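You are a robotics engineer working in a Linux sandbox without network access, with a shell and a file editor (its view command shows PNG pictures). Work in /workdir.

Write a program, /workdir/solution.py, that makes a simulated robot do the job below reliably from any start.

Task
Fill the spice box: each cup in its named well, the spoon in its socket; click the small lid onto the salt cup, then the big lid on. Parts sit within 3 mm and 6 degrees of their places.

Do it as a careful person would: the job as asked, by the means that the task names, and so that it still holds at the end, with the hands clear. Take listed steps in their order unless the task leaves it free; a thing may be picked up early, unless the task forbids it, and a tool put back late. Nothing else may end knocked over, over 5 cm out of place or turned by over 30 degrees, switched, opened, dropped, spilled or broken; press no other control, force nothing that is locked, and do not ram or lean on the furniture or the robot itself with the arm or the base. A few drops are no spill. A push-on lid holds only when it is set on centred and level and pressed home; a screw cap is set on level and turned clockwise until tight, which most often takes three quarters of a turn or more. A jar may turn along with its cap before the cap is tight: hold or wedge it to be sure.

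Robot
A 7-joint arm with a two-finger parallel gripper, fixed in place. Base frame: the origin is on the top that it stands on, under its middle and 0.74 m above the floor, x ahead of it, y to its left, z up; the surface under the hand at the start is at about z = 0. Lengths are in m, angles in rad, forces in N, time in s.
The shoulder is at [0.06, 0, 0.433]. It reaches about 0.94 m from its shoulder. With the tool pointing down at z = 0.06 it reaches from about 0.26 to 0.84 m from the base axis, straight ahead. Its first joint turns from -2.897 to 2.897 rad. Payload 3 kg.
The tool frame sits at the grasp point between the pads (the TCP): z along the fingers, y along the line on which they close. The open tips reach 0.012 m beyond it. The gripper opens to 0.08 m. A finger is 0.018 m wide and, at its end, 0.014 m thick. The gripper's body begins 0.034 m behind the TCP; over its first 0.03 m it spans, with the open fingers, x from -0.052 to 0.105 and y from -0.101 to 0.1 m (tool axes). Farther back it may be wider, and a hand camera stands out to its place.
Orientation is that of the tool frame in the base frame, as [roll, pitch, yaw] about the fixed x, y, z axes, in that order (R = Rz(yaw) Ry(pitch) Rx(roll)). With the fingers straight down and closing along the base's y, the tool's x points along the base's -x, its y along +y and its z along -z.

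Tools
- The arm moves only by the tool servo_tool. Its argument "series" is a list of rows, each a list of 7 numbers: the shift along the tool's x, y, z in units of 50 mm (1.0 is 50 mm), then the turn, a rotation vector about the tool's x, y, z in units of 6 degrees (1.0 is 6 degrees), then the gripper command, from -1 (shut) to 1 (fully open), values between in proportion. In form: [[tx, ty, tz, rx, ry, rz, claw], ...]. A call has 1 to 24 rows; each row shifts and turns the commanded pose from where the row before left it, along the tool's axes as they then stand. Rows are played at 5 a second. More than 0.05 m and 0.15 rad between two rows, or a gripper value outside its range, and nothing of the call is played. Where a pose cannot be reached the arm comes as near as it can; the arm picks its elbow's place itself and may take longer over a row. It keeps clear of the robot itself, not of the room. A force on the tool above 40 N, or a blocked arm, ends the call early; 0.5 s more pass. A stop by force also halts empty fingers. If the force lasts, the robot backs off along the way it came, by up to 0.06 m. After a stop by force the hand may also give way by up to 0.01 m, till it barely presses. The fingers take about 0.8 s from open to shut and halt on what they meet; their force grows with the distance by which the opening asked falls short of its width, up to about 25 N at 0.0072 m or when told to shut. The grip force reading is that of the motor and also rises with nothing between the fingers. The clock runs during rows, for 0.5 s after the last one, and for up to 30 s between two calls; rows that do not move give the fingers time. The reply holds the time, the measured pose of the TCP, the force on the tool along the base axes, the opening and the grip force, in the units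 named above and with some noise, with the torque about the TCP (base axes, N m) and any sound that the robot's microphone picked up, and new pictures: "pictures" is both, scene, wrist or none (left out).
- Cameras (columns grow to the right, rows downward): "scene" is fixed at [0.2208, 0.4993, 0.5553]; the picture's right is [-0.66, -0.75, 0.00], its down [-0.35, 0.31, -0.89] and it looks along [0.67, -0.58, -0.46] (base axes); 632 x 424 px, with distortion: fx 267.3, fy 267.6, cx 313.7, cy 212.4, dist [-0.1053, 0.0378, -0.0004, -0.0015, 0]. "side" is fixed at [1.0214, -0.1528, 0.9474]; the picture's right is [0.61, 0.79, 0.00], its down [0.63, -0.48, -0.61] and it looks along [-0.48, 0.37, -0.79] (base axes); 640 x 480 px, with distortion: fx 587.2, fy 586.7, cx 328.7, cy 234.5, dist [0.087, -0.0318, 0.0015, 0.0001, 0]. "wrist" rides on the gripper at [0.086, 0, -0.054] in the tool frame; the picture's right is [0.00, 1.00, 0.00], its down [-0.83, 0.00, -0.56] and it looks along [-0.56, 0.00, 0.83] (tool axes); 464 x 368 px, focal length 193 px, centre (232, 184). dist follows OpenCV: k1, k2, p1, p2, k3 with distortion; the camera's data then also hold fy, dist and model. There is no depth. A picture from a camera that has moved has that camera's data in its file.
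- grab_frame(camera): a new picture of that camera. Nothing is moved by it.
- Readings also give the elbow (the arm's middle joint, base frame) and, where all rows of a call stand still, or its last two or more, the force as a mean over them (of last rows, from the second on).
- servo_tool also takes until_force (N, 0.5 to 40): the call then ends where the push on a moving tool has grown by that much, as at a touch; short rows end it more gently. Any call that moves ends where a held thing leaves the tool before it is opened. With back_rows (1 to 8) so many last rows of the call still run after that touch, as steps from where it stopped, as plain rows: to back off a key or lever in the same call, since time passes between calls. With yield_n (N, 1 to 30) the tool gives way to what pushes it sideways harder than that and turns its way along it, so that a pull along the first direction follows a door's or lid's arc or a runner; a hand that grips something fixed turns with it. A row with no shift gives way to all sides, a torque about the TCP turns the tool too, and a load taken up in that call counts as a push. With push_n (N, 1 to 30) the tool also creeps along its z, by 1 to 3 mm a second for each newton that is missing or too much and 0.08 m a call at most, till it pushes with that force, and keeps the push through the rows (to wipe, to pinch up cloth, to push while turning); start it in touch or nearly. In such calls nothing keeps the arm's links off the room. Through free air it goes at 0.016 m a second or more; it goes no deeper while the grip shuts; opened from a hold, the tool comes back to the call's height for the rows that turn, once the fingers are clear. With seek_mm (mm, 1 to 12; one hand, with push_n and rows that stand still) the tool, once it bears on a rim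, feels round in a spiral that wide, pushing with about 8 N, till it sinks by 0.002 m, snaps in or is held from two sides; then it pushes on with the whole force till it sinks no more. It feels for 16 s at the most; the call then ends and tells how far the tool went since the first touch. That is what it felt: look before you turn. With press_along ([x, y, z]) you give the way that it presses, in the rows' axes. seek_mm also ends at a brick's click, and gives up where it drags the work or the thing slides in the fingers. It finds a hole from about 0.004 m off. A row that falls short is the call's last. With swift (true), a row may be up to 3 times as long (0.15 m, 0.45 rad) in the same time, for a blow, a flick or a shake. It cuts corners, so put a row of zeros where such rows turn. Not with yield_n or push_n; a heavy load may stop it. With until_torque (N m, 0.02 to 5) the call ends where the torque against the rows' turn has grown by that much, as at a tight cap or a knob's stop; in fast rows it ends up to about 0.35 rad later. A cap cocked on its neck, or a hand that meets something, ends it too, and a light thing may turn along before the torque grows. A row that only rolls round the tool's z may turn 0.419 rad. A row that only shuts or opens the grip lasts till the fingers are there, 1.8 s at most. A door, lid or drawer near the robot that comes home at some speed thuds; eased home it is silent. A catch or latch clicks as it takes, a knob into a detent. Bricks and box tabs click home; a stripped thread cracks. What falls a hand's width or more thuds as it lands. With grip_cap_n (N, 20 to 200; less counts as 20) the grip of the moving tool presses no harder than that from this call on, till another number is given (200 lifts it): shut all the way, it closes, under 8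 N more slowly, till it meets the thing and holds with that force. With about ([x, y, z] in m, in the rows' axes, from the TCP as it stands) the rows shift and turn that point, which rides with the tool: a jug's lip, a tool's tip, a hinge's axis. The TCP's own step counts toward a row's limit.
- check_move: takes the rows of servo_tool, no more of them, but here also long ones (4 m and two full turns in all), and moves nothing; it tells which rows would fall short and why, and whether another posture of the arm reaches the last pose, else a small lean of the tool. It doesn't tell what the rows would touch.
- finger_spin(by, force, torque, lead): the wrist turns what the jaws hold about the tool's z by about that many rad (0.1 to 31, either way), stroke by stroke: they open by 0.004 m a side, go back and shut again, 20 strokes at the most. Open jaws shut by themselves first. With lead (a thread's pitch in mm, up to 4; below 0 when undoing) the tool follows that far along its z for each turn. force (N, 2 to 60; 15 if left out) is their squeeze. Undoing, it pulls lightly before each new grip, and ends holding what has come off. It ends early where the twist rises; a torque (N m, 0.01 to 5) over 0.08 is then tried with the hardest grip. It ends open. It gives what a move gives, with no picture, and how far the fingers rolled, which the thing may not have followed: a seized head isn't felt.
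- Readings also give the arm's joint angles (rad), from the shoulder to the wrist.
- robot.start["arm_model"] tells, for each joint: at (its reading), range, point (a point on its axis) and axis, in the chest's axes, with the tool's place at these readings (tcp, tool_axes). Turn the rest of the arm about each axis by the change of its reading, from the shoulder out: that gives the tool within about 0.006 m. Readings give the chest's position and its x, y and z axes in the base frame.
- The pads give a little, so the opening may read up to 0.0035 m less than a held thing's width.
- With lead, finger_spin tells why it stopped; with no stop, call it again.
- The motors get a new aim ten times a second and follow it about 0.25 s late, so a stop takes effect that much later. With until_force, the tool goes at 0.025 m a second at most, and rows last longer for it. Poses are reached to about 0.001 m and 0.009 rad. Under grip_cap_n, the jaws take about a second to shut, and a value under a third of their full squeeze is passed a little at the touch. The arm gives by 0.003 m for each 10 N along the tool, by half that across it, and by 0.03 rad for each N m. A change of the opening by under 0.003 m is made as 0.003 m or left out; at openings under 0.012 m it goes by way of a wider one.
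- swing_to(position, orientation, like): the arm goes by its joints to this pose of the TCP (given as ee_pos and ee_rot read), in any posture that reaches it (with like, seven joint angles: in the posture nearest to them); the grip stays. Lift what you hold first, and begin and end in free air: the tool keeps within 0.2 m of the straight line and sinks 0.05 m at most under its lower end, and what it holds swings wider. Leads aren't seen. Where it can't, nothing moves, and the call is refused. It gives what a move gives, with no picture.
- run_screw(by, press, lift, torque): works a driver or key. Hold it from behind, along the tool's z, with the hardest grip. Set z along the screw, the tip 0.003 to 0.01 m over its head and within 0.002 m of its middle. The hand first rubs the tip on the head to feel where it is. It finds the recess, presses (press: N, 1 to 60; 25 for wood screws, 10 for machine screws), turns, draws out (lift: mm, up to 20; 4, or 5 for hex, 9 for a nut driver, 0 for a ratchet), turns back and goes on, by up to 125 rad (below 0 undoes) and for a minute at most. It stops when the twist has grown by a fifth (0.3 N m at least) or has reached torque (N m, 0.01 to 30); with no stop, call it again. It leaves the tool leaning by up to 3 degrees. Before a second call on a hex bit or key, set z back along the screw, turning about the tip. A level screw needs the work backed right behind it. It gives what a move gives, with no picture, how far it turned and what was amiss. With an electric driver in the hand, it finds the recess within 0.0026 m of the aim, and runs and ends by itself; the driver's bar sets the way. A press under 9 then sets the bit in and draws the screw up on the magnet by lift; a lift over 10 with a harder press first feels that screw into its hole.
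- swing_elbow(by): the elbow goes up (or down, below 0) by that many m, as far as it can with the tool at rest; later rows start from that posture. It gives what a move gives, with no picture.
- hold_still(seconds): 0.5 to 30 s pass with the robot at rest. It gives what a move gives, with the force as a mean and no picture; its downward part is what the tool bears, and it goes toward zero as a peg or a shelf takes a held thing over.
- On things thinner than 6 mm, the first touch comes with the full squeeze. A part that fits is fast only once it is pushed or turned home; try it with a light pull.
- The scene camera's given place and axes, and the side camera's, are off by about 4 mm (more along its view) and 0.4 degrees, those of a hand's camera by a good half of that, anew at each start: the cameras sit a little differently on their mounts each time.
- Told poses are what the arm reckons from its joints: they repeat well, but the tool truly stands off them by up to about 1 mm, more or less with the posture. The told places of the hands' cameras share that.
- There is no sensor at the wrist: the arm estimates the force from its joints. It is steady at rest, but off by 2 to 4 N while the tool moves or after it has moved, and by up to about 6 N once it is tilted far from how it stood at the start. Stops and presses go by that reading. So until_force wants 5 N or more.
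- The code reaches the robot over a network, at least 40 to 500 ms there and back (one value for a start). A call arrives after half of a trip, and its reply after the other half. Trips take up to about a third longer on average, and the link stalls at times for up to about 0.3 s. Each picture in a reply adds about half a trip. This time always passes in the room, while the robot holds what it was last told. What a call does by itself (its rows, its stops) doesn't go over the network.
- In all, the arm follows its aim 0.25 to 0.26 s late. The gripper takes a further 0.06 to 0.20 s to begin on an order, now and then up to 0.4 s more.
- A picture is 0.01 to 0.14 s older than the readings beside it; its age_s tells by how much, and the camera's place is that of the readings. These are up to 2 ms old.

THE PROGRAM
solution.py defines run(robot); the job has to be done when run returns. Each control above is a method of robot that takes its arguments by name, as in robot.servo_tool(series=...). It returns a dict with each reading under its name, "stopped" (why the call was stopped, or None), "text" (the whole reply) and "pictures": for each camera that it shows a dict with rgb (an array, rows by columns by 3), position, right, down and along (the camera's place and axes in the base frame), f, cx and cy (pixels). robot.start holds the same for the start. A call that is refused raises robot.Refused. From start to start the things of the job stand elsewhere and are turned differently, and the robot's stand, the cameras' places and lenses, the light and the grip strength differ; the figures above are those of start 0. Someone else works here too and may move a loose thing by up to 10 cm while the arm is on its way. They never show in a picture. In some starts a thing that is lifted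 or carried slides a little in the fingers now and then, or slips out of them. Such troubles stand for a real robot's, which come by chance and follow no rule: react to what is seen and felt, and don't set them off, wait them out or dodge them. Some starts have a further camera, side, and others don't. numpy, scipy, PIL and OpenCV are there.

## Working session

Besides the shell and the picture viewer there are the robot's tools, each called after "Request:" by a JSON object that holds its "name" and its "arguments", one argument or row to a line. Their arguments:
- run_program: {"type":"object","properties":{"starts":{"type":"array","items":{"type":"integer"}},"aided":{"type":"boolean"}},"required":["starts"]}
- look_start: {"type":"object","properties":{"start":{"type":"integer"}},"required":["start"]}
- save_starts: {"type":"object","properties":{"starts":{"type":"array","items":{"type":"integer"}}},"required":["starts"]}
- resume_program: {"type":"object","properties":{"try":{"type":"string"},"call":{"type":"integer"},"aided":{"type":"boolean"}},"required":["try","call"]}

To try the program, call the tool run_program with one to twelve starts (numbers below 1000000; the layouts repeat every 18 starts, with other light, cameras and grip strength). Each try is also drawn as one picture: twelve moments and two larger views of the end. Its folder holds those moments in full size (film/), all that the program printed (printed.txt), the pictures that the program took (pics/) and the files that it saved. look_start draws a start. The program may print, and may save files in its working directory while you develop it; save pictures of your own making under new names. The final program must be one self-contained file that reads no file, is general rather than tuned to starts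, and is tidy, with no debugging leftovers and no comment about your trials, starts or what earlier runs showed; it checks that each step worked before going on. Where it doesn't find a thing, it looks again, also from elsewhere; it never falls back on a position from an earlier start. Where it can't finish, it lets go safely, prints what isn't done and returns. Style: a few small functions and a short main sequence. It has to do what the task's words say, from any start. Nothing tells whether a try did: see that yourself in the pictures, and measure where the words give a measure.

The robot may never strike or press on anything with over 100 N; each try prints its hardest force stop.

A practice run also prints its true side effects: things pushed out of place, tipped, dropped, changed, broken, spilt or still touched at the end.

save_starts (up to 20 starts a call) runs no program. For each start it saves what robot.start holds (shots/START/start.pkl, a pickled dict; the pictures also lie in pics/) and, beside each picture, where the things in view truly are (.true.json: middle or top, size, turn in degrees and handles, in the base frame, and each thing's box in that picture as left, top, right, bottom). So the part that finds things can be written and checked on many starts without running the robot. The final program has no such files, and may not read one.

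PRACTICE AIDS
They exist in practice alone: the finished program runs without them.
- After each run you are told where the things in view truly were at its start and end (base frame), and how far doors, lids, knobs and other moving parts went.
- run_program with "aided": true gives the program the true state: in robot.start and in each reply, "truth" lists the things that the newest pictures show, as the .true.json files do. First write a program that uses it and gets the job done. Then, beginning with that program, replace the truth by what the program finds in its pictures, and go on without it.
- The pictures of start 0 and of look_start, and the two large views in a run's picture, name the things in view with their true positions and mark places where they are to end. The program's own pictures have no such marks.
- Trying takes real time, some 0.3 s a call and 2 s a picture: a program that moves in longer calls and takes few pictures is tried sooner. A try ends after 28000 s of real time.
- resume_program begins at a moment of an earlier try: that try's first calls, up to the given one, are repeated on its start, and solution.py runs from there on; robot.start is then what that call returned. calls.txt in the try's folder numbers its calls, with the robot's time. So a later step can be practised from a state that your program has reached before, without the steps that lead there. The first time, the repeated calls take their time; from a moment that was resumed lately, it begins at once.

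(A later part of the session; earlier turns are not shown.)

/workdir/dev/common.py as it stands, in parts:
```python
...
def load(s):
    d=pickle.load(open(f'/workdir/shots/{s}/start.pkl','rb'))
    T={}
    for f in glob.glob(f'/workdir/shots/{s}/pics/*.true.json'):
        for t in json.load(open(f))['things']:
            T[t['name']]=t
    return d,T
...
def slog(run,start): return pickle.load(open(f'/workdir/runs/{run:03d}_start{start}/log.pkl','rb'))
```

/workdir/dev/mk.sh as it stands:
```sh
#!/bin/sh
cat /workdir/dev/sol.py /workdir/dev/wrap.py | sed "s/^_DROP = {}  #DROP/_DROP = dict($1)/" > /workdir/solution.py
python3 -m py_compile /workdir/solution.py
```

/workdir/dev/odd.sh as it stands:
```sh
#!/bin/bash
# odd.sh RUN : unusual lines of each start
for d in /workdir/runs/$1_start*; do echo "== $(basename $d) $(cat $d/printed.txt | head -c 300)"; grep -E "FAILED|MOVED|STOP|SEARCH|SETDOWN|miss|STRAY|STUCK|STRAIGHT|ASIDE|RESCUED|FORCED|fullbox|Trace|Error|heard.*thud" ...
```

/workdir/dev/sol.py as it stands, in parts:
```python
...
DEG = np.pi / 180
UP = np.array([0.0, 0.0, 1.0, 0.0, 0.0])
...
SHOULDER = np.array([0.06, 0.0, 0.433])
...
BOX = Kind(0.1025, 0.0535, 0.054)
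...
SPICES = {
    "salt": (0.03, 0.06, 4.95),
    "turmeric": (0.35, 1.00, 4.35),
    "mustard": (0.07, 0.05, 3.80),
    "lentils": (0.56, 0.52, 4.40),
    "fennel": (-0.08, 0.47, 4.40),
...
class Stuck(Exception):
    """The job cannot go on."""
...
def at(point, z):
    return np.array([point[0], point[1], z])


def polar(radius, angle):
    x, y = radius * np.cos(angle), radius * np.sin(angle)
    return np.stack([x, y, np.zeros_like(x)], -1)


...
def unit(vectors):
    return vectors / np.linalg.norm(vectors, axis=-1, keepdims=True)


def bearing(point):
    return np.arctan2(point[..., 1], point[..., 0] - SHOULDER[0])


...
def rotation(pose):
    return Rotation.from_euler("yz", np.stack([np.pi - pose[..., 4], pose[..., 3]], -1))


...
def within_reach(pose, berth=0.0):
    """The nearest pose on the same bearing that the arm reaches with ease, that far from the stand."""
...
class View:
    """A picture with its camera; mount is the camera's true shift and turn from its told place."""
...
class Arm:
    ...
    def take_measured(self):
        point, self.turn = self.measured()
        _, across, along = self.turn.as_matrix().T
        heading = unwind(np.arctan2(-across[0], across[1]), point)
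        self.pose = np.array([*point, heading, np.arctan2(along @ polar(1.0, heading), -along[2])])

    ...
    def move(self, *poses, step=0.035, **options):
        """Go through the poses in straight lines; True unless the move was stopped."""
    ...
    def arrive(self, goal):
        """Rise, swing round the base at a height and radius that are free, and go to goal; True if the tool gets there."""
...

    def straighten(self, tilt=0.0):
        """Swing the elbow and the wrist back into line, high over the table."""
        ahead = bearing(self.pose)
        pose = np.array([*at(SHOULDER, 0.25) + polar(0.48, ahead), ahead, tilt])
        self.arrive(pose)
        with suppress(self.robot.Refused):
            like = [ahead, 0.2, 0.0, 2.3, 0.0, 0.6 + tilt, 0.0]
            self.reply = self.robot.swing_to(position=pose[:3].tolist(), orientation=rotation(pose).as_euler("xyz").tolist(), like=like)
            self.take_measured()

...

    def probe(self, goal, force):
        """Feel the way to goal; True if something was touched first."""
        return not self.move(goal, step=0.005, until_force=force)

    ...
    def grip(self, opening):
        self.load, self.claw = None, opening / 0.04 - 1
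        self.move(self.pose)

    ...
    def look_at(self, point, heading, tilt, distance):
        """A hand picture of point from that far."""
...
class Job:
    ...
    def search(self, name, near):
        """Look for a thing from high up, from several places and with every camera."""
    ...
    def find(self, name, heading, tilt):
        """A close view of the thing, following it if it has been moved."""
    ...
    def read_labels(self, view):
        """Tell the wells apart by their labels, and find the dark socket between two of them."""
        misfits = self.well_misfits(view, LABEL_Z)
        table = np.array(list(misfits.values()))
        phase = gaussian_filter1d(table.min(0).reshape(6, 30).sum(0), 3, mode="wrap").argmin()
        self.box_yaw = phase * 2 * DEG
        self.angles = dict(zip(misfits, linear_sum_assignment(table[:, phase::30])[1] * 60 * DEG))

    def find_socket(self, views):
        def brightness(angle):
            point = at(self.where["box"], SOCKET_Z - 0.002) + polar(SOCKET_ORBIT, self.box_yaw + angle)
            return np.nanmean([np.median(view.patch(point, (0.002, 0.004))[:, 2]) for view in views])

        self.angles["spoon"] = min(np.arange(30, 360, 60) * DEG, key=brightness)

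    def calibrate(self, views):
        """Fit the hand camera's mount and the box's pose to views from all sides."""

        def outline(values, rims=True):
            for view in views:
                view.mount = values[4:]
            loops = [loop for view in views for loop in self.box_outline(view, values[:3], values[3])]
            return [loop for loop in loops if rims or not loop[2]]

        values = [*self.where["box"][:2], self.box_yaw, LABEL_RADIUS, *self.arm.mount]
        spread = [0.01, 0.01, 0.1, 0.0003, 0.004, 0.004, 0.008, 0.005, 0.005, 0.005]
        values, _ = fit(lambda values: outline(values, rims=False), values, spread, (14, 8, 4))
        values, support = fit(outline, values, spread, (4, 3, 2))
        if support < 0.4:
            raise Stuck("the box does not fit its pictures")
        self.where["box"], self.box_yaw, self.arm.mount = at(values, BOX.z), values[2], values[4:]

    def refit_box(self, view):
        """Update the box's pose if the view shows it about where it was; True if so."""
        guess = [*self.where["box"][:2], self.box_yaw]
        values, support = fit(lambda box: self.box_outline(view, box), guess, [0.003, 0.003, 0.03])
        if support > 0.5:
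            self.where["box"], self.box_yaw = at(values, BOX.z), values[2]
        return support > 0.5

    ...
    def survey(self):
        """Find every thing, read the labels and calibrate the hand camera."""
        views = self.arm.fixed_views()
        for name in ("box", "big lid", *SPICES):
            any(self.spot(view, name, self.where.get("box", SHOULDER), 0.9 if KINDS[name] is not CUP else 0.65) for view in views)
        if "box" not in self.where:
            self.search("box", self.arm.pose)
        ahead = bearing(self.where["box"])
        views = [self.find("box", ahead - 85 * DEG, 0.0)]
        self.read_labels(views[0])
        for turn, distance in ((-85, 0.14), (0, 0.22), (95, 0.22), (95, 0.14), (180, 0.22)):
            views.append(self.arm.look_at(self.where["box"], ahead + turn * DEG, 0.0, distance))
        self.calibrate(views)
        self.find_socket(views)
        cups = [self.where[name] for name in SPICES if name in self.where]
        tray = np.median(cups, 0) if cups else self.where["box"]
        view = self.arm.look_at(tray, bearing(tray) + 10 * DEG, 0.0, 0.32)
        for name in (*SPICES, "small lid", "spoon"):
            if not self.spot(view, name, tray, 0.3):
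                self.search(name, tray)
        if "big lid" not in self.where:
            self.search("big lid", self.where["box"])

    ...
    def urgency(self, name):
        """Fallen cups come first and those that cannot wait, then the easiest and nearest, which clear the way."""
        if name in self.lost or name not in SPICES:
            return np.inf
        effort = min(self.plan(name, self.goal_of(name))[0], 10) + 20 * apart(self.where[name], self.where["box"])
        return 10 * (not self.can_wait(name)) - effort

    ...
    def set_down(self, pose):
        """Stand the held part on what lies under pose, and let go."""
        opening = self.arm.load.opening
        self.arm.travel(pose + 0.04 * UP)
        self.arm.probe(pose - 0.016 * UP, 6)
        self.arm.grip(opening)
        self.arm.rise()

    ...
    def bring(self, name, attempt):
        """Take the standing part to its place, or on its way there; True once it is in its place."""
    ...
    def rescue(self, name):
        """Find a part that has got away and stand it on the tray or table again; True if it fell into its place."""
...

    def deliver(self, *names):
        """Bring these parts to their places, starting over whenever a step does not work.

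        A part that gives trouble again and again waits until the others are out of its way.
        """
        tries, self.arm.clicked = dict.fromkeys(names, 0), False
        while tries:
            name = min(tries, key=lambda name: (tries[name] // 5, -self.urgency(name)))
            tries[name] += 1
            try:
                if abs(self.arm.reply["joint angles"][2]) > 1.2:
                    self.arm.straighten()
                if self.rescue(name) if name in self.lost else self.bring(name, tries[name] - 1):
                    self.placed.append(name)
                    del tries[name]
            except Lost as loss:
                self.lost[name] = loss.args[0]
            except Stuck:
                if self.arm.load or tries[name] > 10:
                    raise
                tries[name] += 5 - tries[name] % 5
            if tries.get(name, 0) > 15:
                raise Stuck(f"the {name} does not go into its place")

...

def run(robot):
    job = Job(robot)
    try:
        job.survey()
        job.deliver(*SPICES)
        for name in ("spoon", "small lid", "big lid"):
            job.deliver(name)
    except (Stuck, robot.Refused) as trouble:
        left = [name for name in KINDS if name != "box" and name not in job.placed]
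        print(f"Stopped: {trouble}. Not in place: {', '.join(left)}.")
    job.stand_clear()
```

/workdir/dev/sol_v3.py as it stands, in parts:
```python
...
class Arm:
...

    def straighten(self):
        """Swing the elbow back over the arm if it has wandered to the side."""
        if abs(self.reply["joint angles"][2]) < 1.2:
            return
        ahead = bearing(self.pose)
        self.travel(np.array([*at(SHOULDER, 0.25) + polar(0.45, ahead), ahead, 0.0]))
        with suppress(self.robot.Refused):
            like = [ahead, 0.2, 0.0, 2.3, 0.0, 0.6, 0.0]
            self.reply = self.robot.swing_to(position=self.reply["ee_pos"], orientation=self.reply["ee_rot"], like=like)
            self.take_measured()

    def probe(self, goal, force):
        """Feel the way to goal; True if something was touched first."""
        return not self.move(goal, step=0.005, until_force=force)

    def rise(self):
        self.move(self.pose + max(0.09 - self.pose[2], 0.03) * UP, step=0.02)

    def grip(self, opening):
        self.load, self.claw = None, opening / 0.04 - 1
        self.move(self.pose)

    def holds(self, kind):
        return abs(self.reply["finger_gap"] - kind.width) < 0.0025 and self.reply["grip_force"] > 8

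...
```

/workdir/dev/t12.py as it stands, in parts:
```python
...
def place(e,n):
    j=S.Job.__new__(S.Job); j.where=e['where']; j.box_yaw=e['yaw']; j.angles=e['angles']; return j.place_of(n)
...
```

Request:
{"name": "resume_program", "arguments": {
  "try": "018_start29",
  "call": 121
}}

```text
start 29: the program ran to its end; ended at 298 s after 2 calls; force stops 0; side effects: none; picture: runs/020_start29/film.png
truly, at the start (base frame, m): spice box middle [0.523, 0.313, 0.027], turned 49.0 degrees; salt cup middle [0.334, -0.037, 0.026], turned 45.0 degrees; turmeric cup middle [0.387, 0.151, 0.026], turned 45.0 degrees; mustard cup middle [0.274, -0.098, 0.026], turned 45.0 degrees; lentils cup middle [0.327, 0.091, 0.026], turned 45.0 degrees; fennel cup middle [0.206, -0.03, 0.026], turned 45.0 degrees; chilli cup middle [0.267, 0.03, 0.026], turned 45.0 degrees; cumin cup middle [0.395, 0.023, 0.026], turned 45.0 degrees; spice spoon middle [0.456, 0.152, 0.032], turned 45.0 degrees; small lid middle [0.456, 0.081, 0.015], turned 45.0 degrees; big lid middle [0.734, 0.476, 0.024], turned 46.0 degrees; blue tray middle [0.339, 0.035, 0.014], turned 45.0 degrees
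truly, at the end (base frame, m): spice box middle [0.523, 0.313, 0.027], turned 49.0 degrees; salt cup middle [0.523, 0.312, 0.028], turned 85.0 degrees; turmeric cup middle [0.567, 0.363, 0.028], turned 55.0 degrees; mustard cup middle [0.501, 0.376, 0.028], turned 176.0 degrees; lentils cup middle [0.457, 0.326, 0.028], turned 65.0 degrees; fennel cup middle [0.387, 0.151, 0.026], turned -80.0 degrees; chilli cup middle [0.544, 0.249, 0.028], turned 130.0 degrees; cumin cup middle [0.589, 0.3, 0.028], turned 70.0 degrees; spice spoon middle [0.456, 0.152, 0.032], turned 45.0 degrees; small lid middle [0.456, 0.081, 0.015], turned 45.0 degrees; big lid middle [0.734, 0.476, 0.024], turned 46.0 degrees; blue tray middle [0.339, 0.035, 0.014], turned 45.0 degrees
[ 0.47  0.43 -0.03  2.6   2.81  0.42 -3.05] [0.3868, 0.1519, 0.0904]
True [ 1.81  0.55 -1.33  2.41  0.81  0.78 -0.57]
OK 0.25 0.48 [ 0.48  0.11 -0.04  2.47  0.01  0.56 -0.01] 298.2 0.0643 None t: 298.2
ee_pos: [0.4954, 0.2022, 0.2504]
ee_rot: [3.14, -0.002, -2.704]
ft_force: [-0.4, -0.9, -1.0]
ft_torque: [0.22, 0.04, 0.08]
finger_gap: 0.0643
grip_force: 0.1
joint angles: [0.48, 0.112, -0.04
```

```bash
cd /workdir/dev; cat > b1.py <<'E'
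arm.claw=-1.0
def st(tag): print(tag,np.round(arm.reply["joint angles"],2),np.round(arm.reply["ee_pos"],4),np.round(arm.reply["elbow"],3),arm.reply["t"],arm.reply["finger_gap"])
st("start")
for k in range(2):
    try:
        arm.reply=robot.swing_elbow(by=0.2); st("elbow"); print(arm.reply["stopped"],arm.reply["text"][-200:] if k==0 else "")
    except robot.Refused as e: print("REF",e)
g=np.array([*at(SHOULDER,0.105)+polar(0.579,37*DEG),(37+73)*DEG,10*DEG])
print(arm.arrive(g)); st("there")
E
python3 res.py 18 24 100 b1.py
```

```text
(no output)
```

Request:
{"name": "resume_program", "arguments": {
  "try": "018_start24",
  "call": 100
}}

```text
start 24: the program ran to its end; ended at 200 s after 6 calls; force stops 0; side effects: cup mustard is still touched; picture: runs/021_start24/film.png
truly, at the start (base frame, m): spice box middle [0.548, 0.282, 0.027], turned 50.0 degrees; salt cup middle [0.334, -0.037, 0.026], turned 45.0 degrees; turmeric cup middle [0.387, 0.151, 0.026], turned 45.0 degrees; mustard cup middle [0.274, -0.098, 0.026], turned 45.0 degrees; lentils cup middle [0.327, 0.091, 0.026], turned 45.0 degrees; fennel cup middle [0.206, -0.03, 0.026], turned 45.0 degrees; chilli cup middle [0.267, 0.03, 0.026], turned 45.0 degrees; cumin cup middle [0.395, 0.023, 0.026], turned 45.0 degrees; spice spoon middle [0.456, 0.152, 0.032], turned 45.0 degrees; small lid middle [0.456, 0.081, 0.015], turned 45.0 degrees; big lid middle [0.782, 0.448, 0.024], turned 36.0 degrees; blue tray middle [0.339, 0.035, 0.014], turned 45.0 degrees
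truly, at the end (base frame, m): spice box middle [0.548, 0.282, 0.027], turned 50.0 degrees; salt cup middle [0.548, 0.282, 0.028], turned 85.0 degrees; turmeric cup middle [0.591, 0.334, 0.028], turned 50.0 degrees; mustard cup middle [0.505, 0.209, 0.083], turned 45.0 degrees; lentils cup middle [0.482, 0.294, 0.028], turned 60.0 degrees; fennel cup middle [0.206, -0.03, 0.026], turned 45.0 degrees; chilli cup middle [0.572, 0.22, 0.028], turned 90.0 degrees; cumin cup middle [0.615, 0.271, 0.028], turned 50.0 degrees; spice spoon middle [0.456, 0.152, 0.032], turned 45.0 degrees; small lid middle [0.456, 0.081, 0.015], turned 45.0 degrees; big lid middle [0.782, 0.448, 0.024], turned 36.0 degrees; blue tray middle [0.339, 0.035, 0.014], turned 45.0 degrees
start [-0.35  0.56 -0.44  2.69 -1.87 -0.32 -0.81] [ 0.2768 -0.1034  0.0895] [ 0.265 -0.112  0.661] 191.3 0.0534
elbow [-0.35  0.56 -0.44  2.69 -1.87 -0.32 -0.81] [ 0.2766 -0.1033  0.0889] [ 0.266 -0.112  0.66 ] 192.2 0.0534
None 3, -0.806]
elbow: [0.266, -0.1121, 0.66]
out of reach, approached as far as the arm can: row 1
chest position: [-0.0002, 0.0002, 0.4328]
chest axes: [[1.0, 0.0, 0.0], [0.0, 1.0, 0.0], [0.0, 0.0, 1.0]]
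elbow [-0.35  0.56 -0.44  2.69 -1.87 -0.32 -0.81] [ 0.2766 -0.1033  0.0889] [ 0.266 -0.112  0.66 ] 193.1 0.0534
None 
False
there [ 0.31  0.84  0.01  1.72 -2.83 -0.58  1.28] [0.5044 0.2102 0.1024] [0.336 0.091 0.582] 199.6 0.0534
```

```bash
cd /workdir/dev; cat > fk.py <<'E'
from common import *
from sol import *
M={k:np.array(v,float) for k,v in load(0)[0]['arm_model'].items()}
def fk(q):
    R=np.eye(3); t=np.zeros(3); P=[];A=[]
    for p,a,d in zip(M['point'],M['axis'],np.array(q)-M['at']):
        P.append(R@p+t); A.append(R@unit(a)); Rj=Rotation.from_rotvec(unit(a)*d).as_matrix(); t=t+R@(p-Rj@p); R=R@Rj
    x=R@M['tcp']+t; P=np.array(P);A=np.array(A)
    return x+[0,0,0.433],R@M['tool_axes'].T,np.vstack([np.cross(A,x-P).T,A.T]),P+[0,0,0.433]
if __name__=='__main__':
    a=np.array([0.76,0.54,-0.53,2.02,-2.48,-0.57,2.09]); b=np.array([0.42,0.11,0,2.47,0,0.45,0])
    for f in np.linspace(0,1,9): x,R,_,_=fk(a+f*(b-a)); print(x.round(3),np.degrees(np.arccos(-R[2,2])).round())
    # self-motion from the drifted posture
    for sgn in (1,-1):
        q=np.array([-0.35,0.56,-0.44,2.69,-1.87,-0.32,-0.81]); n0=None
        for i in range(400):
            x,R,J,P=fk(q); n=np.linalg.svd(J)[2][-1]
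            n*= np.sign(n@n0) if n0 is not None else sgn; n0=n
            if i%40==0: print(sgn,q.round(2),P[3].round(3))
            q=q+0.02*n
E
python3 fk.py
```

```text
[0.497 0.192 0.206] 11.0
[0.52  0.243 0.218] 22.0
[0.548 0.274 0.239] 30.0
[0.575 0.283 0.26 ] 34.0
[0.593 0.274 0.275] 34.0
[0.598 0.255 0.281] 31.0
[0.586 0.232 0.279] 25.0
[0.559 0.213 0.271] 16.0
[0.518 0.204 0.261] 6.0
1 [-0.35  0.56 -0.44  2.69 -1.87 -0.32 -0.81] [ 0.265 -0.112  0.661]
1 [-0.58  0.55 -0.18  2.58 -2.35 -0.24 -0.3 ] [ 0.249 -0.14   0.66 ]
1 [-0.69  0.57  0.05  2.5  -2.84 -0.23  0.27] [ 0.247 -0.15   0.656]
1 [-0.79  0.58  0.27  2.49 -3.33 -0.23  0.85] [ 0.244 -0.154  0.655]
1 [-0.9   0.58  0.49  2.56 -3.82 -0.24  1.43] [ 0.237 -0.16   0.656]
1 [-1.06  0.61  0.71  2.67 -4.32 -0.29  1.98] [ 0.221 -0.176  0.656]
1 [-1.41  0.86  1.    2.73 -4.7  -0.59  2.25] [ 0.171 -0.254  0.605]
1 [-1.7   1.35  1.14  2.72 -4.88 -1.09  2.18] [ 0.092 -0.323  0.468]
1 [-1.93  1.87  1.15  2.67 -5.07 -1.58  2.02] [ 0.028 -0.299  0.306]
1 [-2.19  2.36  1.08  2.61 -5.34 -2.    1.74] [ 0.007 -0.201  0.181]
-1 [-0.35  0.56 -0.44  2.69 -1.87 -0.32 -0.81] [ 0.265 -0.112  0.661]
-1 [ 0.11  0.75 -0.82  2.73 -1.58 -0.62 -0.99] [ 0.322 -0.031  0.625]
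-1 [ 0.49  1.18 -1.04  2.72 -1.4  -1.1  -0.92] [0.365 0.082 0.515]
-1 [ 0.75  1.68 -1.1   2.68 -1.21 -1.59 -0.76] [0.337 0.158 0.36 ]
-1 [ 1.    2.17 -1.07  2.61 -0.94 -2.01 -0.47] [0.25  0.162 0.223]
-1 [ 1.3   2.55 -0.98  2.54 -0.57 -2.28 -0.06] [0.162 0.113 0.144]
-1 [ 1.73  2.8  -0.73  2.5  -0.21 -2.37  0.37] [0.107 0.057 0.115]
-1 [ 2.27  2.89 -0.31  2.49  0.04 -2.39  0.67] [0.078 0.017 0.107]
-1 [ 2.84  2.9   0.18  2.5   0.22 -2.37  0.89] [ 0.059 -0.015  0.107]
-1 [ 3.4   2.83  0.64  2.52  0.43 -2.33  1.14] [ 0.04  -0.056  0.112]
```

```bash
cd /workdir/dev; cat > t17.py <<'E'
import re,glob,numpy as np
rows=[]
for f in sorted(glob.glob('../runs/01[1-8]_start*/dbg.txt')):
    L=open(f).read().split('\n')
    for i,l in enumerate(L):
        m=re.search(r'pick ok .*h([+-]\d+) t([+-]\d+) r([\d.]+).* q \[(.*)\]',l)
        if m:
            q=np.array(m.group(4).split(),float); nxt=' '.join(L[i+1:i+3])
            rows.append((f[8:19],int(m.group(1)),int(m.group(2)),float(m.group(3)),q,'resync' in nxt))
print(len(rows), 'near',sum(r[3]<0.38 for r in rows))
for r in rows:
    if abs(r[4][4])>1.0 and r[4][5]<0.15: print(r)
E
python3 t17.py
```

```text
443 near 251
('011_start0/', 47, 0, 0.567, array([-0.4,  0.5, -0.1,  2.7, -1.4, -0.1,  0.3]), False)
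('011_start0/', 60, 0, 0.586, array([-0.1,  0.5, -0.6,  2.8, -1.1, -0.3,  0.2]), False)
('011_start0/', 5, 0, 0.63, array([-0.2,  0.5,  0.3,  2.6, -1.1,  0.1,  0.3]), False)
('011_start0/', -38, 0, 0.52, array([-0.2,  0.5,  0.1,  2.7, -1.6,  0. ,  0.5]), False)
('011_start0/', 74, -5, 0.555, array([-0.3,  0.4,  0. ,  2.8, -1.7,  0.1,  0.9]), False)
('011_start12', 44, 0, 0.378, array([ 1.2,  0.5,  0.2,  2.6, -1.3,  0.1, -1.5]), False)
('011_start2/', 43, 0, 0.56, array([-0.7,  0.5,  0.2,  2.7, -1.8,  0.1,  0.7]), False)
('012_start0/', 44, 0, 0.318, array([-0.3,  0.5, -0.1,  2.7, -1.4, -0.1,  0.3]), False)
('012_start0/', 28, 0, 0.38, array([-0.2,  0.5,  0.2,  2.6, -1.1,  0.1,  0.3]), False)
('012_start0/', 46, 0, 0.307, array([-0.1,  0.5,  0. ,  2.7, -1.6,  0. ,  0.5]), False)
('012_start0/', 32, -5, 0.242, array([-0.2,  0.4, -0.1,  2.8, -1.7,  0. ,  0.9]), False)
('012_start0/', 27, -5, 0.241, array([ 0.4,  0.5, -0.6,  2.9, -1.2, -0.2,  0.6]), False)
('012_start17', 46, 0, 0.291, array([-1.3,  0.5, -0.5,  2.8, -1.2, -0.3,  0.2]), False)
('012_start17', 51, -10, 0.24, array([-1.4,  0.4, -0.5,  2.9, -1.1, -0.1,  0.1]), False)
('012_start3/', 135, -20, 0.466, array([ 0. ,  0.6, -0.2,  2.3, -1.7,  0.1, -0.7]), False)
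('012_start4/', 45, 0, 0.35, array([-0.1,  0.5, -0.2,  2.6,  1.3,  0.1, -1.8]), False)
('012_start4/', -2, -10, 0.227, array([ 0.1,  0.4, -0.2,  2.9,  1.3,  0.1, -0.9]), False)
('012_start4/', -2, -10, 0.226, array([-0.1,  0.4, -0.1,  2.9,  1.2,  0.1, -0.9]), False)
('012_start4/', 45, 0, 0.271, array([-0.4,  0.4, -0.1,  2.7,  1.9,  0. , -2.4]), False)
('012_start4/', 46, 0, 0.317, array([ 0.3,  0.5,  0.2,  2.7,  1.3, -0.1, -1.9]), False)
('012_start6/', 43, 0, 0.277, array([-0.6,  0.5,  0.1,  2.7, -1.9,  0.1,  0.8]), False)
('012_start6/', 26, 0, 0.36, array([-0.1,  0.5,  0.2,  2.6, -1.2,  0.1,  0.5]), False)
('012_start6/', 47, 0, 0.282, array([-0.2,  0.5,  0.2,  2.7, -1.8,  0.1,  0.6]), False)
('012_start6/', 47, 0, 0.336, array([-0.2,  0.5, -0. ,  2.7, -1.2, -0. ,  0.1]), False)
('012_start6/', 45, -10, 0.236, array([-0.6,  0.4, -0.1,  2.8, -1.4,  0.1,  0.4]), False)
('012_start9/', 14, -5, 0.25, array([-0.6,  0.4, -0.1,  2.8, -1.5, -0. ,  1. ]), False)
('012_start9/', 45, 0, 0.331, array([-0.4,  0.5,  0.3,  2.7, -1.5,  0.1,  0.4]), False)
('012_start9/', 43, 0, 0.259, array([-0.6,  0.5,  0.3,  2.8, -2. ,  0.1,  0.8]), False)
('012_start9/', 47, 0, 0.325, array([-0.5,  0.5,  0. ,  2.7, -1.4,  0. ,  0.3]), False)
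('012_start9/', 44, -5, 0.252, array([-0.6,  0.4, -0.3,  2.8, -1.7, -0.1,  0.7]), False)
('015_start11', 17, 0, 0.277, array([-0.5,  0.5,  0.1,  2.7, -1.9,  0. ,  1.3]), False)
('015_start11', 19, 0, 0.36, array([-0.1,  0.5,  0.3,  2.6, -1.3,  0.1,  0.6]), False)
('015_start11', 129, 10, 0.236, array([-0.8,  0.4, -0. ,  2.9, -1.1, -0.1, -1.6]), False)
('015_start14', 20, 0, 0.33, array([-1.7,  0.5,  0.2,  2.7, -1.5,  0.1,  0.8]), False)
('015_start14', 80, 0, 0.304, array([-1.9,  0.5,  0.1,  2.7, -1.7,  0.1, -0.1]), False)
('015_start4/', -2, -10, 0.226, array([ 0. ,  0.4, -0.2,  2.9,  1.3,  0.1, -0.9]), False)
('015_start4/', 10, 0, 0.271, array([-0.2,  0.5, -0.2,  2.7,  1.9,  0.1, -1.7]), False)
('015_start4/', 16, 0, 0.318, array([ 0.4,  0.4,  0.1,  2.7,  1.4, -0. , -1.4]), False)
('015_start6/', 13, 0, 0.278, array([-0.7,  0.5,  0.2,  2.7, -1.9,  0.1,  1.3]), False)
('015_start6/', 125, 10, 0.236, array([-1. ,  0.4,  0.1,  2.9, -1.3, -0.1, -1.4]), False)
('016_start15', 17, 0, 0.322, array([ 0.1,  0.4, -0. ,  2.7, -1.4, -0. ,  0.8]), True)
('016_start5/', 15, 0, 0.322, array([ 0.1,  0.4, -0. ,  2.7, -1.4, -0. ,  0.8]), True)
('016_start8/', 15, 0, 0.328, array([-1.1,  0.5,  0.2,  2.7, -1.5,  0.1,  0.9]), True)
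('017_start15', 12, 0, 0.322, array([ 0.8,  0.5, -0.2,  2.7,  1.5,  0.1, -1.4]), False)
('017_start15', 77, 0, 0.304, array([-0. ,  0.5,  0.4,  2.8,  1.2, -0.2, -2.3]), False)
('017_start5/', -8, 0, 0.36, array([ 0.2,  0.5,  0.1,  2.6, -1.1,  0.1,  1. ]), True)
('017_start5/', 18, 0, 0.364, array([ 0. ,  0.5,  0.3,  2.6, -1.2,  0.1,  0.6]), False)
('017_start5/', 15, 0, 0.322, array([ 0.1,  0.4, -0. ,  2.7, -1.4, -0. ,  0.9]), False)
('017_start5/', 15, 0, 0.323, array([ 0.2,  0.4, -0.1,  2.7, -1.3, -0.1,  0.8]), False)
('017_start5/', 15, 0, 0.323, array([ 0.2,  0.4, -0.1,  2.7, -1.3, -0.1,  0.8]), False)
('017_start5/', 15, 0, 0.323, array([ 0.2,  0.4, -0.1,  2.7, -1.2, -0. ,  0.7]), False)
('017_start7/', 16, 0, 0.34, array([-1.1,  0.4, -0. ,  2.7, -1.1, -0. ,  0.6]), True)
('017_start7/', 86, 0, 0.265, array([-0.9,  0.5, -0.2,  2.7,  1.9,  0.1, -3.1]), True)
('018_start18', -39, 0, 0.308, array([ 0.3,  0.4, -0.3,  2.8, -1.1, -0.2,  1.6]), False)
('018_start18', 4, 0, 0.319, array([-0.3,  0.4, -0.2,  2.7, -1.2, -0.1,  0.9]), False)
('018_start18', 37, -5, 0.243, array([-0.5,  0.4,  0.2,  2.8, -1.7,  0.1,  0.8]), False)
('018_start18', 69, 0, 0.284, array([-0.8,  0.5,  0. ,  2.7, -1.9,  0. ,  0.4]), False)
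('018_start19', -18, 0, 0.284, array([ 0.1,  0.5,  0.3,  2.7, -1.8,  0.1,  1.7]), False)
('018_start19', 6, 0, 0.323, array([ 0.2,  0.5, -0.1,  2.7, -1.3, -0. ,  1. ]), False)
('018_start19', 66, 0, 0.304, array([-0.4,  0.5,  0.2,  2.7, -1.7,  0.1,  0.2]), False)
('018_start20', 16, 0, 0.359, array([ 0. ,  0.5,  0.2,  2.6, -1.2,  0.1,  0.6]), False)
('018_start20', 13, 0, 0.325, array([ 0.1,  0.4, -0.2,  2.7, -1.1, -0.1,  0.7]), False)
('018_start20', 130, 10, 0.236, array([-1. ,  0.4,  0.1,  2.9, -1.3, -0. , -1.4]), False)
('018_start24', -34, 0, 0.281, array([ 0.7,  0.5, -0.6,  2.8, -1.1, -0.3,  1.5]), False)
('018_start24', 134, 10, 0.234, array([-0.3,  0.6, -0.4,  2.7, -1.9, -0.3, -0.8]), True)
('018_start29', 4, -5, 0.237, array([-0. ,  0.4, -0. ,  2.8,  1.7,  0. , -1.4]), False)
('018_start29', 19, 0, 0.361, array([ 0.2,  0.7,  0.4,  2.3,  2.3, -0.4, -2.6]), True)
('018_start32', 15, 0, 0.33, array([-1. ,  0.5,  0.1,  2.7,  1.2, -0. , -1.3]), False)
('018_start34', -44, -5, 0.253, array([-0.4,  0.5,  0.6,  2.9,  1.3, -0.2, -0.4]), False)
```

```bash
cd /workdir/dev; grep -A26 "PART mustard" ../runs/018_start30/dbg.txt | head -24 | cut -c1-150; echo; sed -n '/PART spoon/,$p' ../runs/018_start31/dbg.txt | cut -c1-150; cat ../runs/018_start*/dbg.txt | grep -c "poke miss"; cat ../runs/018_start*/dbg.txt | grep -c "poke ok"
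```

```text
 263.6 PART mustard [0.8092 0.347  0.0474] err [1.2 0. ] sup 1.00
 272.8   pick ok [0.8092 0.347  0.0481] h+176 t-30 r0.826 off [ 0.9  0.  -1.7] q [ 0.2  1.3  0.3  1.1 -0.8  0.3 -2.6]
 278.9   box ok [0.3166 0.2777] 21.40 err [ 0.6 -0.3] sup 0.80
 283.2     poke miss [0.6 0.1 9. ]
 287.3     poke miss [0.4 0.2 8.7]
 291.4     poke miss [0.9 0.5 8.6]
 295.3     poke miss [ 0.9 -0.3 10.3]
 299.4     poke miss [ 0.1 -0.2  9.4]
 303.6     poke miss [ 0.7 -0.1  9.6]
 304.9   seat FAILED [0.3068 0.2126 0.0501] h+40 t-30 r0.326
 316.1   SETDOWN [0.8092 0.347  0.0481] h+176 t-30 r0.826
 319.7 PART mustard [0.8074 0.3473 0.0473] err [ 1.4 -0.7] sup 1.00
 328.8   pick ok [0.8074 0.3473 0.048 ] h+176 t-30 r0.824 off [ 1.2  0.  -2.1] q [ 0.2  1.3  0.3  1.1 -0.8  0.3 -2.6]
 335.0   box ok [0.3166 0.2779] 21.27 err [ 0.6 -0.1] sup 0.78
 339.8     poke ok [ 0.5 -0.  -0.9]
 342.3   seat ok [0.3066 0.2117 0.0501] h+41 t-30 r0.325
 345.9   box ok [0.3168 0.2784] 21.16 err [0.8 0.4] sup 0.84
 345.9   in_place ok sup 1.00 [0.307, 0.212, 0.028] 0
 353.3 PART spoon [0.4996 0.3309 0.028 ] err [-0.4  0.9] yaw 172
 364.0   pick ok [0.4996 0.3309 0.05  ] h-45 t+0 r0.550 off [ -1.1   0.  -21.7] q [ 1.   0.7 -0.3  2.1  0.5  0.4  0.4]
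 368.0   box ok [0.3168 0.2787] 21.10 err [0.8 0.7] sup 0.80
 372.1     poke ok [ 0.4 -0.   0. ]
 374.6   seat ok [0.3477 0.1984 0.067 ] h-13 t+0 r0.349
 377.4   box ok [0.3171 0.2788] 21.32 err [1.1 0.8] sup 0.89

 375.1 PART spoon [0.504  0.3048 0.028 ] err [-1.  -0.2] yaw 178
 384.0   pick ok [0.504  0.3048 0.05  ] h-36 t+0 r0.539 off [  0.1   0.  -21.2] q [ 0.7  0.6 -0.1  2.2  0.1  0.3  0.5]
 387.6   box ok [0.332  0.3049] 3.53 err [-1.  -1.1] sup 0.78
 390.8     poke ok [-0.2 -0.6  0. ]
 392.8   seat ok [0.3379 0.2197 0.067 ] h-35 t+0 r0.354
 395.1   box ok [0.3327 0.305 ] 3.68 err [-0.3 -1. ] sup 0.81
 395.1   in_place FAILED sup 0.81 [0.338, 0.219, 0.034] 0
 399.8   box ok [0.3329 0.3049] 3.53 err [-0.1 -1.1] sup 0.95
 399.8   in_place ok sup 0.95 [0.338, 0.219, 0.034] 0
 403.8 PART small lid [0.5504 0.3588 0.014 ] err [ 0.4 -0.2] sup 0.98
 412.4   pick ok [0.5504 0.3588 0.028 ] h+17 t+0 r0.608 off [  1.1   0.  -13. ] q [ 0.6  0.8  0.   1.9  0.   0.4 -0.3]
 416.1   box ok [0.3326 0.3048] 3.58 err [-0.4 -1.2] sup 0.83
 420.9   heard snap
 420.9     poke ok [ 0.1  0.4 -0.1]
 422.9   seat ok [0.3329 0.3049 0.066 ] h+15 t+0 r0.409
 425.4   box ok [0.3327 0.3054] 3.62 err [-0.3 -0.6] sup 0.86
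 425.4   in_place ok sup 1.00 [0.334, 0.305, 0.053] 0
 429.4   drawn r 0.298
 433.4   box ok [0.3328 0.3057] 3.65 err [-0.2 -0.3] sup 0.90
 433.4   fullbox
 440.9   resync [0.0567 0.3176 0.1948] h+163 t-0 r0.318 [ 1.1 -0.1  0.5  3.   0.2  0.2 -3. ]
 442.6 PART big lid [0.0593 0.2939 0.02  ] err [-0.7  0.9] sup 1.00
 451.9   pick ok [0.0593 0.2939 0.043 ] h+164 t+0 r0.294 off [ -0.9   0.  -23. ] q [ 1.5  0.4 -0.1  2.8 -0.6 -0.1 -2.4]
 461.0     poke miss [-0.4  0.4 22.6]
 463.9     poke miss [ 0.4  0.2 19.6]
 466.7     poke miss [ 0.1  0.2 19.8]
 469.5     poke miss [-0.4  0.8 20.2]
 472.4     poke miss [ 0.8 -0.3 18.9]
 475.1     poke miss [-1.1  1.1 20.2]
 476.0   seat FAILED [0.3328 0.3057 0.087 ] h+15 t+0 r0.410
 487.6   SETDOWN [0.0593 0.346  0.043 ] h+164 t+0 r0.346
 495.0   drawn r 0.342
 499.1   box ok [0.3314 0.3044] 3.76 err [-0.6 -0.6] sup 0.89
 499.1   fullbox
 503.2 PART big lid [0.0563 0.3396 0.02  ] err [ 0.3 -0.4] sup 1.00
 510.9   pick ok [0.0563 0.3396 0.043 ] h+18 t+0 r0.340 off [ -0.2   0.  -22.8] q [ 1.6  0.4 -0.   2.8 -0.1 -0.1 -0.3]
 518.9   heard snap
 518.9     poke ok [ 0.2 -0.1 -0.4]
 520.9   seat ok [0.3314 0.3044 0.087 ] h+15 t+0 r0.408
 523.3   in_place ok sup 1.00 [0.331, 0.305, 0.068] 0
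21
101
```

```bash
cd /workdir/dev; cat > t18.py <<'E'
from common import *
from sol import *
import sol,types
sup=[]
_f=sol.fit
def ff(*a,**k):
    o=_f(*a,**k); sup.append(o[1]); return o
sol.fit=ff
for run,ss in ((18,(18,19,20,21,24,27,29,30,31,32,34,35)),(15,(6,16,9,13,4,14,11,1)),(17,(7,12,15,3,5))):
  for s in ss:
    L=slog(run,s); E=[e for e in L if e.get('pictures') and 'wrist' in e['pictures'] and e['tag'].strip()=='survey']
    k=next((i for i,e in enumerate(E) if np.any(e['mount'])),len(E)); E=E[max(k-6,0):k]
    j=Job(types.SimpleNamespace(start=L[0])); e=E[-1]; j.where=dict(e['where']); j.box_yaw=e['yaw']; j.angles=dict(e['angles'])
    V=[View(x['pictures']['wrist'],np.zeros(6),235) for x in E]
    try: j.calibrate(V)
    except Stuck: pass
    tot=sup[-1]; out=[]
    for v in V: j.refit_box(v); out.append(sup[-1])
    print(run,s,'%.2f'%tot,np.round(out,2))
E
python3 t18.py
```

```text
18 18 0.92 [0.94 0.92 0.94 0.94 0.88 0.94]
18 19 0.93 [0.95 0.89 0.98 0.96 0.9  0.96]
18 20 0.93 [0.95 0.9  0.97 0.95 0.89 0.93]
18 21 0.93 [0.9  0.91 0.98 0.95 0.93 0.91]
18 24 0.92 [0.95 0.9  0.96 0.95 0.9  0.94]
18 27 0.95 [0.96 0.92 0.95 0.98 0.96 0.97]
18 29 0.94 [0.98 0.86 0.96 0.95 0.89 0.97]
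18 30 0.90 [0.92 0.93 0.96 0.92 0.86 0.87]
18 31 0.93 [0.91 0.89 0.95 0.93 0.91 0.95]
18 32 0.94 [0.95 0.9  0.97 0.97 0.91 0.95]
18 34 0.93 [0.96 0.86 0.96 0.93 0.93 0.94]
18 35 0.36 [0.96 0.22 0.25 0.36 0.36 0.33]
15 6 0.93 [0.95 0.88 0.97 0.95 0.87 0.98]
15 16 0.94 [0.97 0.89 0.95 0.97 0.94 0.94]
15 9 0.94 [0.94 0.89 0.92 0.97 0.95 0.96]
15 13 0.93 [0.93 0.92 0.95 0.95 0.86 0.93]
15 4 0.93 [0.94 0.9  0.94 0.96 0.91 0.97]
15 14 0.94 [0.96 0.89 0.95 0.97 0.91 0.96]
15 11 0.94 [0.94 0.93 0.97 0.95 0.9  0.95]
15 1 0.93 [0.92 0.88 0.95 0.96 0.91 0.96]
17 7 0.95 [0.96 0.89 0.96 0.97 0.92 0.95]
17 12 0.93 [0.94 0.89 0.96 0.93 0.91 0.91]
17 15 0.94 [0.98 0.91 0.96 0.95 0.91 0.96]
17 3 0.93 [0.91 0.94 0.99 0.95 0.86 0.89]
17 5 0.94 [0.95 0.9  0.97 0.97 0.9  0.94]
```

```bash
cd /workdir/dev; python3 - <<'E'
s=open('sol.py').read()
def rep(a,b):
    global s
    assert s.count(a)==1,(s.count(a),a); s=s.replace(a,b)
rep(s[s.index('    def straighten('):s.index('    def probe(self')],'''    def straighten(self):
        """Swing the elbow and the wrist of the empty arm back into line, high over the table."""
        ahead = bearing(self.pose)
        pose = np.array([*at(SHOULDER, 0.25) + polar(0.45, ahead), ahead, 0.0])
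        self.arrive(pose)
        with suppress(self.robot.Refused):
            like = [ahead, 0.2, 0.0, 2.3, 0.0, 0.6, 0.0]
            self.reply = self.robot.swing_to(position=pose[:3].tolist(), orientation=rotation(pose).as_euler("xyz").tolist(), like=like)
            self.take_measured()

    def twisted(self):
        _, _, elbow, _, wrist, _, _ = self.reply["joint angles"]
        return abs(elbow) > 1.2 or abs(wrist) > 1.6

    def travel(self, goal):
        """Go to goal through free air, if need be from a straightened posture."""
        if self.arrive(goal):
            return
        if not self.load:
            self.straighten()
        if self.load or not self.arrive(goal):
            raise Stuck("the arm does not get to its pose")

''')
rep('''    def calibrate(self, views):
        """Fit the hand camera's mount and the box's pose to views from all sides."""
''','''    def calibrate(self, views, least):
        """Fit the hand camera's mount and the box's pose to views from all sides; True if they agree that well."""
''')
rep('''        if support < 0.4:
            raise Stuck("the box does not fit its pictures")
        self.where["box"], self.box_yaw, self.arm.mount = at(values, BOX.z), values[2], values[4:]
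''','''        if support > least:
            self.where["box"], self.box_yaw, self.arm.mount = at(values, BOX.z), values[2], values[4:]
        return support > least

    def study_box(self, least):
        """Go round the box to read its labels and to calibrate; False if it did not stay put meanwhile."""
        ahead = bearing(self.where["box"])
        views = [self.find("box", ahead - 85 * DEG, 0.0)]
        self.read_labels(views[0])
        for turn, distance in ((-85, 0.14), (0, 0.22), (95, 0.22), (95, 0.14), (180, 0.22)):
            views.append(self.arm.look_at(self.where["box"], ahead + turn * DEG, 0.0, distance))
        agreed = self.calibrate(views, least)
        if agreed:
            self.find_socket(views)
        return agreed
''')
rep(s[s.index('''        ahead = bearing(self.where["box"])
        views = [self.find("box", ahead - 85 * DEG, 0.0)]
        self.read_labels(views[0])
        for turn, distance in ((-85, 0.14), (0, 0.22), (95, 0.22), (95, 0.14), (180, 0.22)):
            views.append(self.arm.look_at(self.where["box"], ahead + turn * DEG, 0.0, distance))
        self.calibrate(views)'''):s.index('        cups = [self.where[name] for name in SPICES if name in self.where]')],'''        if not any(self.study_box(least) for least in (0.8, 0.8, 0.7, 0.5)):
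            raise Stuck("the box does not fit its pictures")
''')
rep(s[s.index('    def deliver(self'):s.index('def run(robot)')],'''    def attempt(self, name, count):
        """One go at a part, which is put back if the arm gets stuck with it; True once it is in its place."""
        try:
            if self.arm.twisted():
                self.arm.straighten()
            return self.rescue(name) if name in self.lost else self.bring(name, count)
        finally:
            if self.arm.load:
                self.set_down(self.rest)

    def deliver(self, *names):
        """Bring these parts to their places, starting over whenever a step does not work.

        A part that gives trouble again and again waits until the others are out of its way.
        """
        tries, self.arm.clicked = dict.fromkeys(names, 0), False
        while tries:
            name = min(tries, key=lambda name: (tries[name] // 5, -self.urgency(name)))
            tries[name] += 1
            try:
                if self.attempt(name, tries[name] - 1):
                    self.placed.append(name)
                    del tries[name]
            except Lost as loss:
                self.lost[name] = loss.args[0]
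            except Stuck:
                if self.arm.load or tries[name] > 15:
                    raise
                tries[name] += -tries[name] % 5
            if tries.get(name, 0) >= 20:
                raise Stuck(f"the {name} does not go into its place")

    def stand_clear(self):
        """Lower what is still held onto whatever lies under it, and lift the hand away."""
        arm = self.arm
        with suppress(Lost):
            if arm.load:
                arm.probe(arm.pose + (0.02 - arm.pose[2]) * UP, 6)
                arm.grip(arm.load.opening)
        arm.move(within_reach(arm.pose + max(0.2 - arm.pose[2], 0) * UP))


''')
open('sol.py','w').write(s)
E
./mk.sh
```

```text
(no output)
```

Request:
{"name": "run_program", "arguments": {
  "starts": [24,29,35],
  "aided": true
}}

```text
start 24: the program ran to its end; ended at 393 s after 201 calls; force stops 0; side effects: none; picture: runs/022_start24/film.png
truly, at the start (base frame, m): spice box middle [0.548, 0.282, 0.027], turned 50.0 degrees; salt cup middle [0.334, -0.037, 0.026], turned 45.0 degrees; turmeric cup middle [0.387, 0.151, 0.026], turned 45.0 degrees; mustard cup middle [0.274, -0.098, 0.026], turned 45.0 degrees; lentils cup middle [0.327, 0.091, 0.026], turned 45.0 degrees; fennel cup middle [0.206, -0.03, 0.026], turned 45.0 degrees; chilli cup middle [0.267, 0.03, 0.026], turned 45.0 degrees; cumin cup middle [0.395, 0.023, 0.026], turned 45.0 degrees; spice spoon middle [0.456, 0.152, 0.032], turned 45.0 degrees; small lid middle [0.456, 0.081, 0.015], turned 45.0 degrees; big lid middle [0.782, 0.448, 0.024], turned 36.0 degrees; blue tray middle [0.339, 0.035, 0.014], turned 45.0 degrees
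truly, at the end (base frame, m): spice box middle [0.548, 0.282, 0.027], turned 50.0 degrees; salt cup middle [0.548, 0.281, 0.028], turned 85.0 degrees; turmeric cup middle [0.591, 0.333, 0.028], turned 50.0 degrees; mustard cup middle [0.524, 0.344, 0.028], turned 50.0 degrees; lentils cup middle [0.481, 0.293, 0.028], turned 60.0 degrees; fennel cup middle [0.505, 0.23, 0.028], turned -75.0 degrees; chilli cup middle [0.57, 0.219, 0.028], turned 90.0 degrees; cumin cup middle [0.613, 0.271, 0.028], turned 45.0 degrees; spice spoon middle [0.482, 0.337, 0.034], turned 51.0 degrees; small lid middle [0.548, 0.281, 0.053], turned 65.0 degrees; big lid middle [0.548, 0.282, 0.068], turned -125.0 degrees; blue tray middle [0.34, 0.035, 0.014], turned 45.0 degrees

start 29: the program ran to its end; ended at 539 s after 248 calls; force stops 0; side effects: none; picture: runs/022_start29/film.png
truly, at the start (base frame, m): spice box middle [0.523, 0.313, 0.027], turned 49.0 degrees; salt cup middle [0.334, -0.037, 0.026], turned 45.0 degrees; turmeric cup middle [0.387, 0.151, 0.026], turned 45.0 degrees; mustard cup middle [0.274, -0.098, 0.026], turned 45.0 degrees; lentils cup middle [0.327, 0.091, 0.026], turned 45.0 degrees; fennel cup middle [0.206, -0.03, 0.026], turned 45.0 degrees; chilli cup middle [0.267, 0.03, 0.026], turned 45.0 degrees; cumin cup middle [0.395, 0.023, 0.026], turned 45.0 degrees; spice spoon middle [0.456, 0.152, 0.032], turned 45.0 degrees; small lid middle [0.456, 0.081, 0.015], turned 45.0 degrees; big lid middle [0.734, 0.476, 0.024], turned 46.0 degrees; blue tray middle [0.339, 0.035, 0.014], turned 45.0 degrees
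truly, at the end (base frame, m): spice box middle [0.524, 0.314, 0.027], turned 49.0 degrees; salt cup middle [0.525, 0.314, 0.028], turned 84.0 degrees; turmeric cup middle [0.569, 0.364, 0.028], turned 54.0 degrees; mustard cup middle [0.502, 0.378, 0.028], turned 163.0 degrees; lentils cup middle [0.458, 0.326, 0.028], turned 65.0 degrees; fennel cup middle [0.48, 0.263, 0.028], turned -71.0 degrees; chilli cup middle [0.546, 0.25, 0.028], turned 130.0 degrees; cumin cup middle [0.59, 0.3, 0.028], turned 95.0 degrees; spice spoon middle [0.46, 0.37, 0.034], turned 47.0 degrees; small lid middle [0.525, 0.314, 0.053], turned 69.0 degrees; big lid middle [0.524, 0.314, 0.068], turned -109.0 degrees; blue tray middle [0.34, 0.035, 0.014], turned 45.0 degrees

start 35: the program ran to its end; ended at 450 s after 197 calls; force stops 0; side effects: none; picture: runs/022_start35/film.png
truly, at the start (base frame, m): spice box middle [0.257, -0.519, 0.027], turned -40.0 degrees; salt cup middle [-0.073, -0.299, 0.026], turned -45.0 degrees; turmeric cup middle [0.115, -0.351, 0.026], turned -45.0 degrees; mustard cup middle [-0.133, -0.239, 0.026], turned -45.0 degrees; lentils cup middle [0.055, -0.291, 0.026], turned -45.0 degrees; fennel cup middle [-0.065, -0.171, 0.026], turned -45.0 degrees; chilli cup middle [-0.005, -0.231, 0.026], turned -45.0 degrees; cumin cup middle [-0.013, -0.359, 0.026], turned -45.0 degrees; spice spoon middle [0.117, -0.421, 0.032], turned -45.0 degrees; small lid middle [0.046, -0.421, 0.015], turned -45.0 degrees; big lid middle [0.424, -0.734, 0.024], turned -32.0 degrees; blue tray middle [0.0, -0.304, 0.014], turned -45.0 degrees
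truly, at the end (base frame, m): spice box middle [0.258, -0.517, 0.027], turned -40.0 degrees; salt cup middle [0.258, -0.517, 0.028], turned 0.0 degrees; turmeric cup middle [0.309, -0.56, 0.028], turned -30.0 degrees; mustard cup middle [0.32, -0.494, 0.028], turned 23.0 degrees; lentils cup middle [0.27, -0.451, 0.028], turned -20.0 degrees; fennel cup middle [0.207, -0.474, 0.028], turned 10.0 degrees; chilli cup middle [0.195, -0.54, 0.028], turned -90.0 degrees; cumin cup middle [0.246, -0.583, 0.028], turned 14.0 degrees; spice spoon middle [0.313, -0.451, 0.034], turned -40.0 degrees; small lid middle [0.258, -0.517, 0.053], turned -20.0 degrees; big lid middle [0.258, -0.517, 0.068], turned 173.0 degrees; blue tray middle [0.0, -0.304, 0.014], turned -45.0 degrees
```

```bash
cd /workdir/dev; ./odd.sh 022 135 | grep -v "poke miss"; cat > b1.py <<'E'
print(job.where["box"]); print(job.study_box(0.8), job.where["box"], job.box_yaw/DEG, {n:round(a/DEG) for n,a in job.angles.items()})
E
python3 res.py 18 35 14 b1.py
```

```text
== 022_start24 
  36.0   SEARCH fennel [ 0.2052 -0.0352  0.0475]
 213.6   ASIDE [ 0.2052 -0.0352  0.0475] h+179 t+30 r0.149 -> [0.394  0.0228 0.0475] h+16 t+25 r0.335
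 226.0   ASIDE [ 0.2056 -0.0294  0.0475] h+176 t+30 r0.149 -> [0.394  0.0228 0.0475] h+16 t+25 r0.335
 250.8   SETDOWN [0.394  0.0228 0.0475] h+16 t+25 r0.335
 257.8   STRAIGHT [ 0.   0.   0.   2.6 -0.   0.5  0. ]
 347.1   MOVED big lid [0.783, 0.448, 0.024] [0.754, 0.431, 0.024]
 359.5   fullbox
== 022_start29 
  43.0   SEARCH fennel [ 0.21   -0.0266  0.0475]
  84.4   STRAIGHT [ 0.6  0.   0.   2.6  0.   0.5 -0. ]
 224.6   MOVED mustard cup [0.274, -0.098, 0.026] [0.295, -0.048, 0.026]
 228.8   MOVED mustard cup [0.295, -0.048, 0.026] [0.285, -0.075, 0.026]
 231.8   pick FAILED [ 0.2762 -0.0982  0.0455] h+3 t-5 r0.237 off None q [-0.2  0.4  0.1  2.8  1.7 -0.  -1.4]
 238.2   STRAIGHT [-0.3  0.  -0.1  2.6  0.   0.5 -0. ]
 287.0   seat FAILED [0.5021 0.3768 0.0475] h+68 t-5 r0.581
 298.4   SETDOWN [ 0.2863 -0.0754  0.0454] h+7 t-5 r0.239
 345.0   ASIDE [ 0.21   -0.0266  0.0475] h+180 t+30 r0.152 -> [0.3955 0.0228 0.0475] h+16 t+25 r0.336
 358.6   ASIDE [ 0.2085 -0.0298  0.0474] h+176 t+30 r0.151 -> [0.3955 0.0228 0.0475] h+16 t+25 r0.336
 387.5   SETDOWN [0.3955 0.0228 0.0475] h+16 t+25 r0.336
 394.9   STRAIGHT [ 0.1  0.   0.   2.6 -0.   0.5  0. ]
 500.0   fullbox
== 022_start35 
 107.8   MOVED cumin cup [-0.013, -0.359, 0.026] [-0.01, -0.362, 0.026]
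 107.8   STOP stopped in row 6: the held thing left the tool; the commanded pose is now the measured one [-0.013, -0.3593, 0.0897]
 181.7   STRAY cumin [-0.0103 -0.362   0.0463] err [-0.  0. -1.] lean 0 true 0
 181.7   RESCUED cumin False
 418.1   fullbox
```

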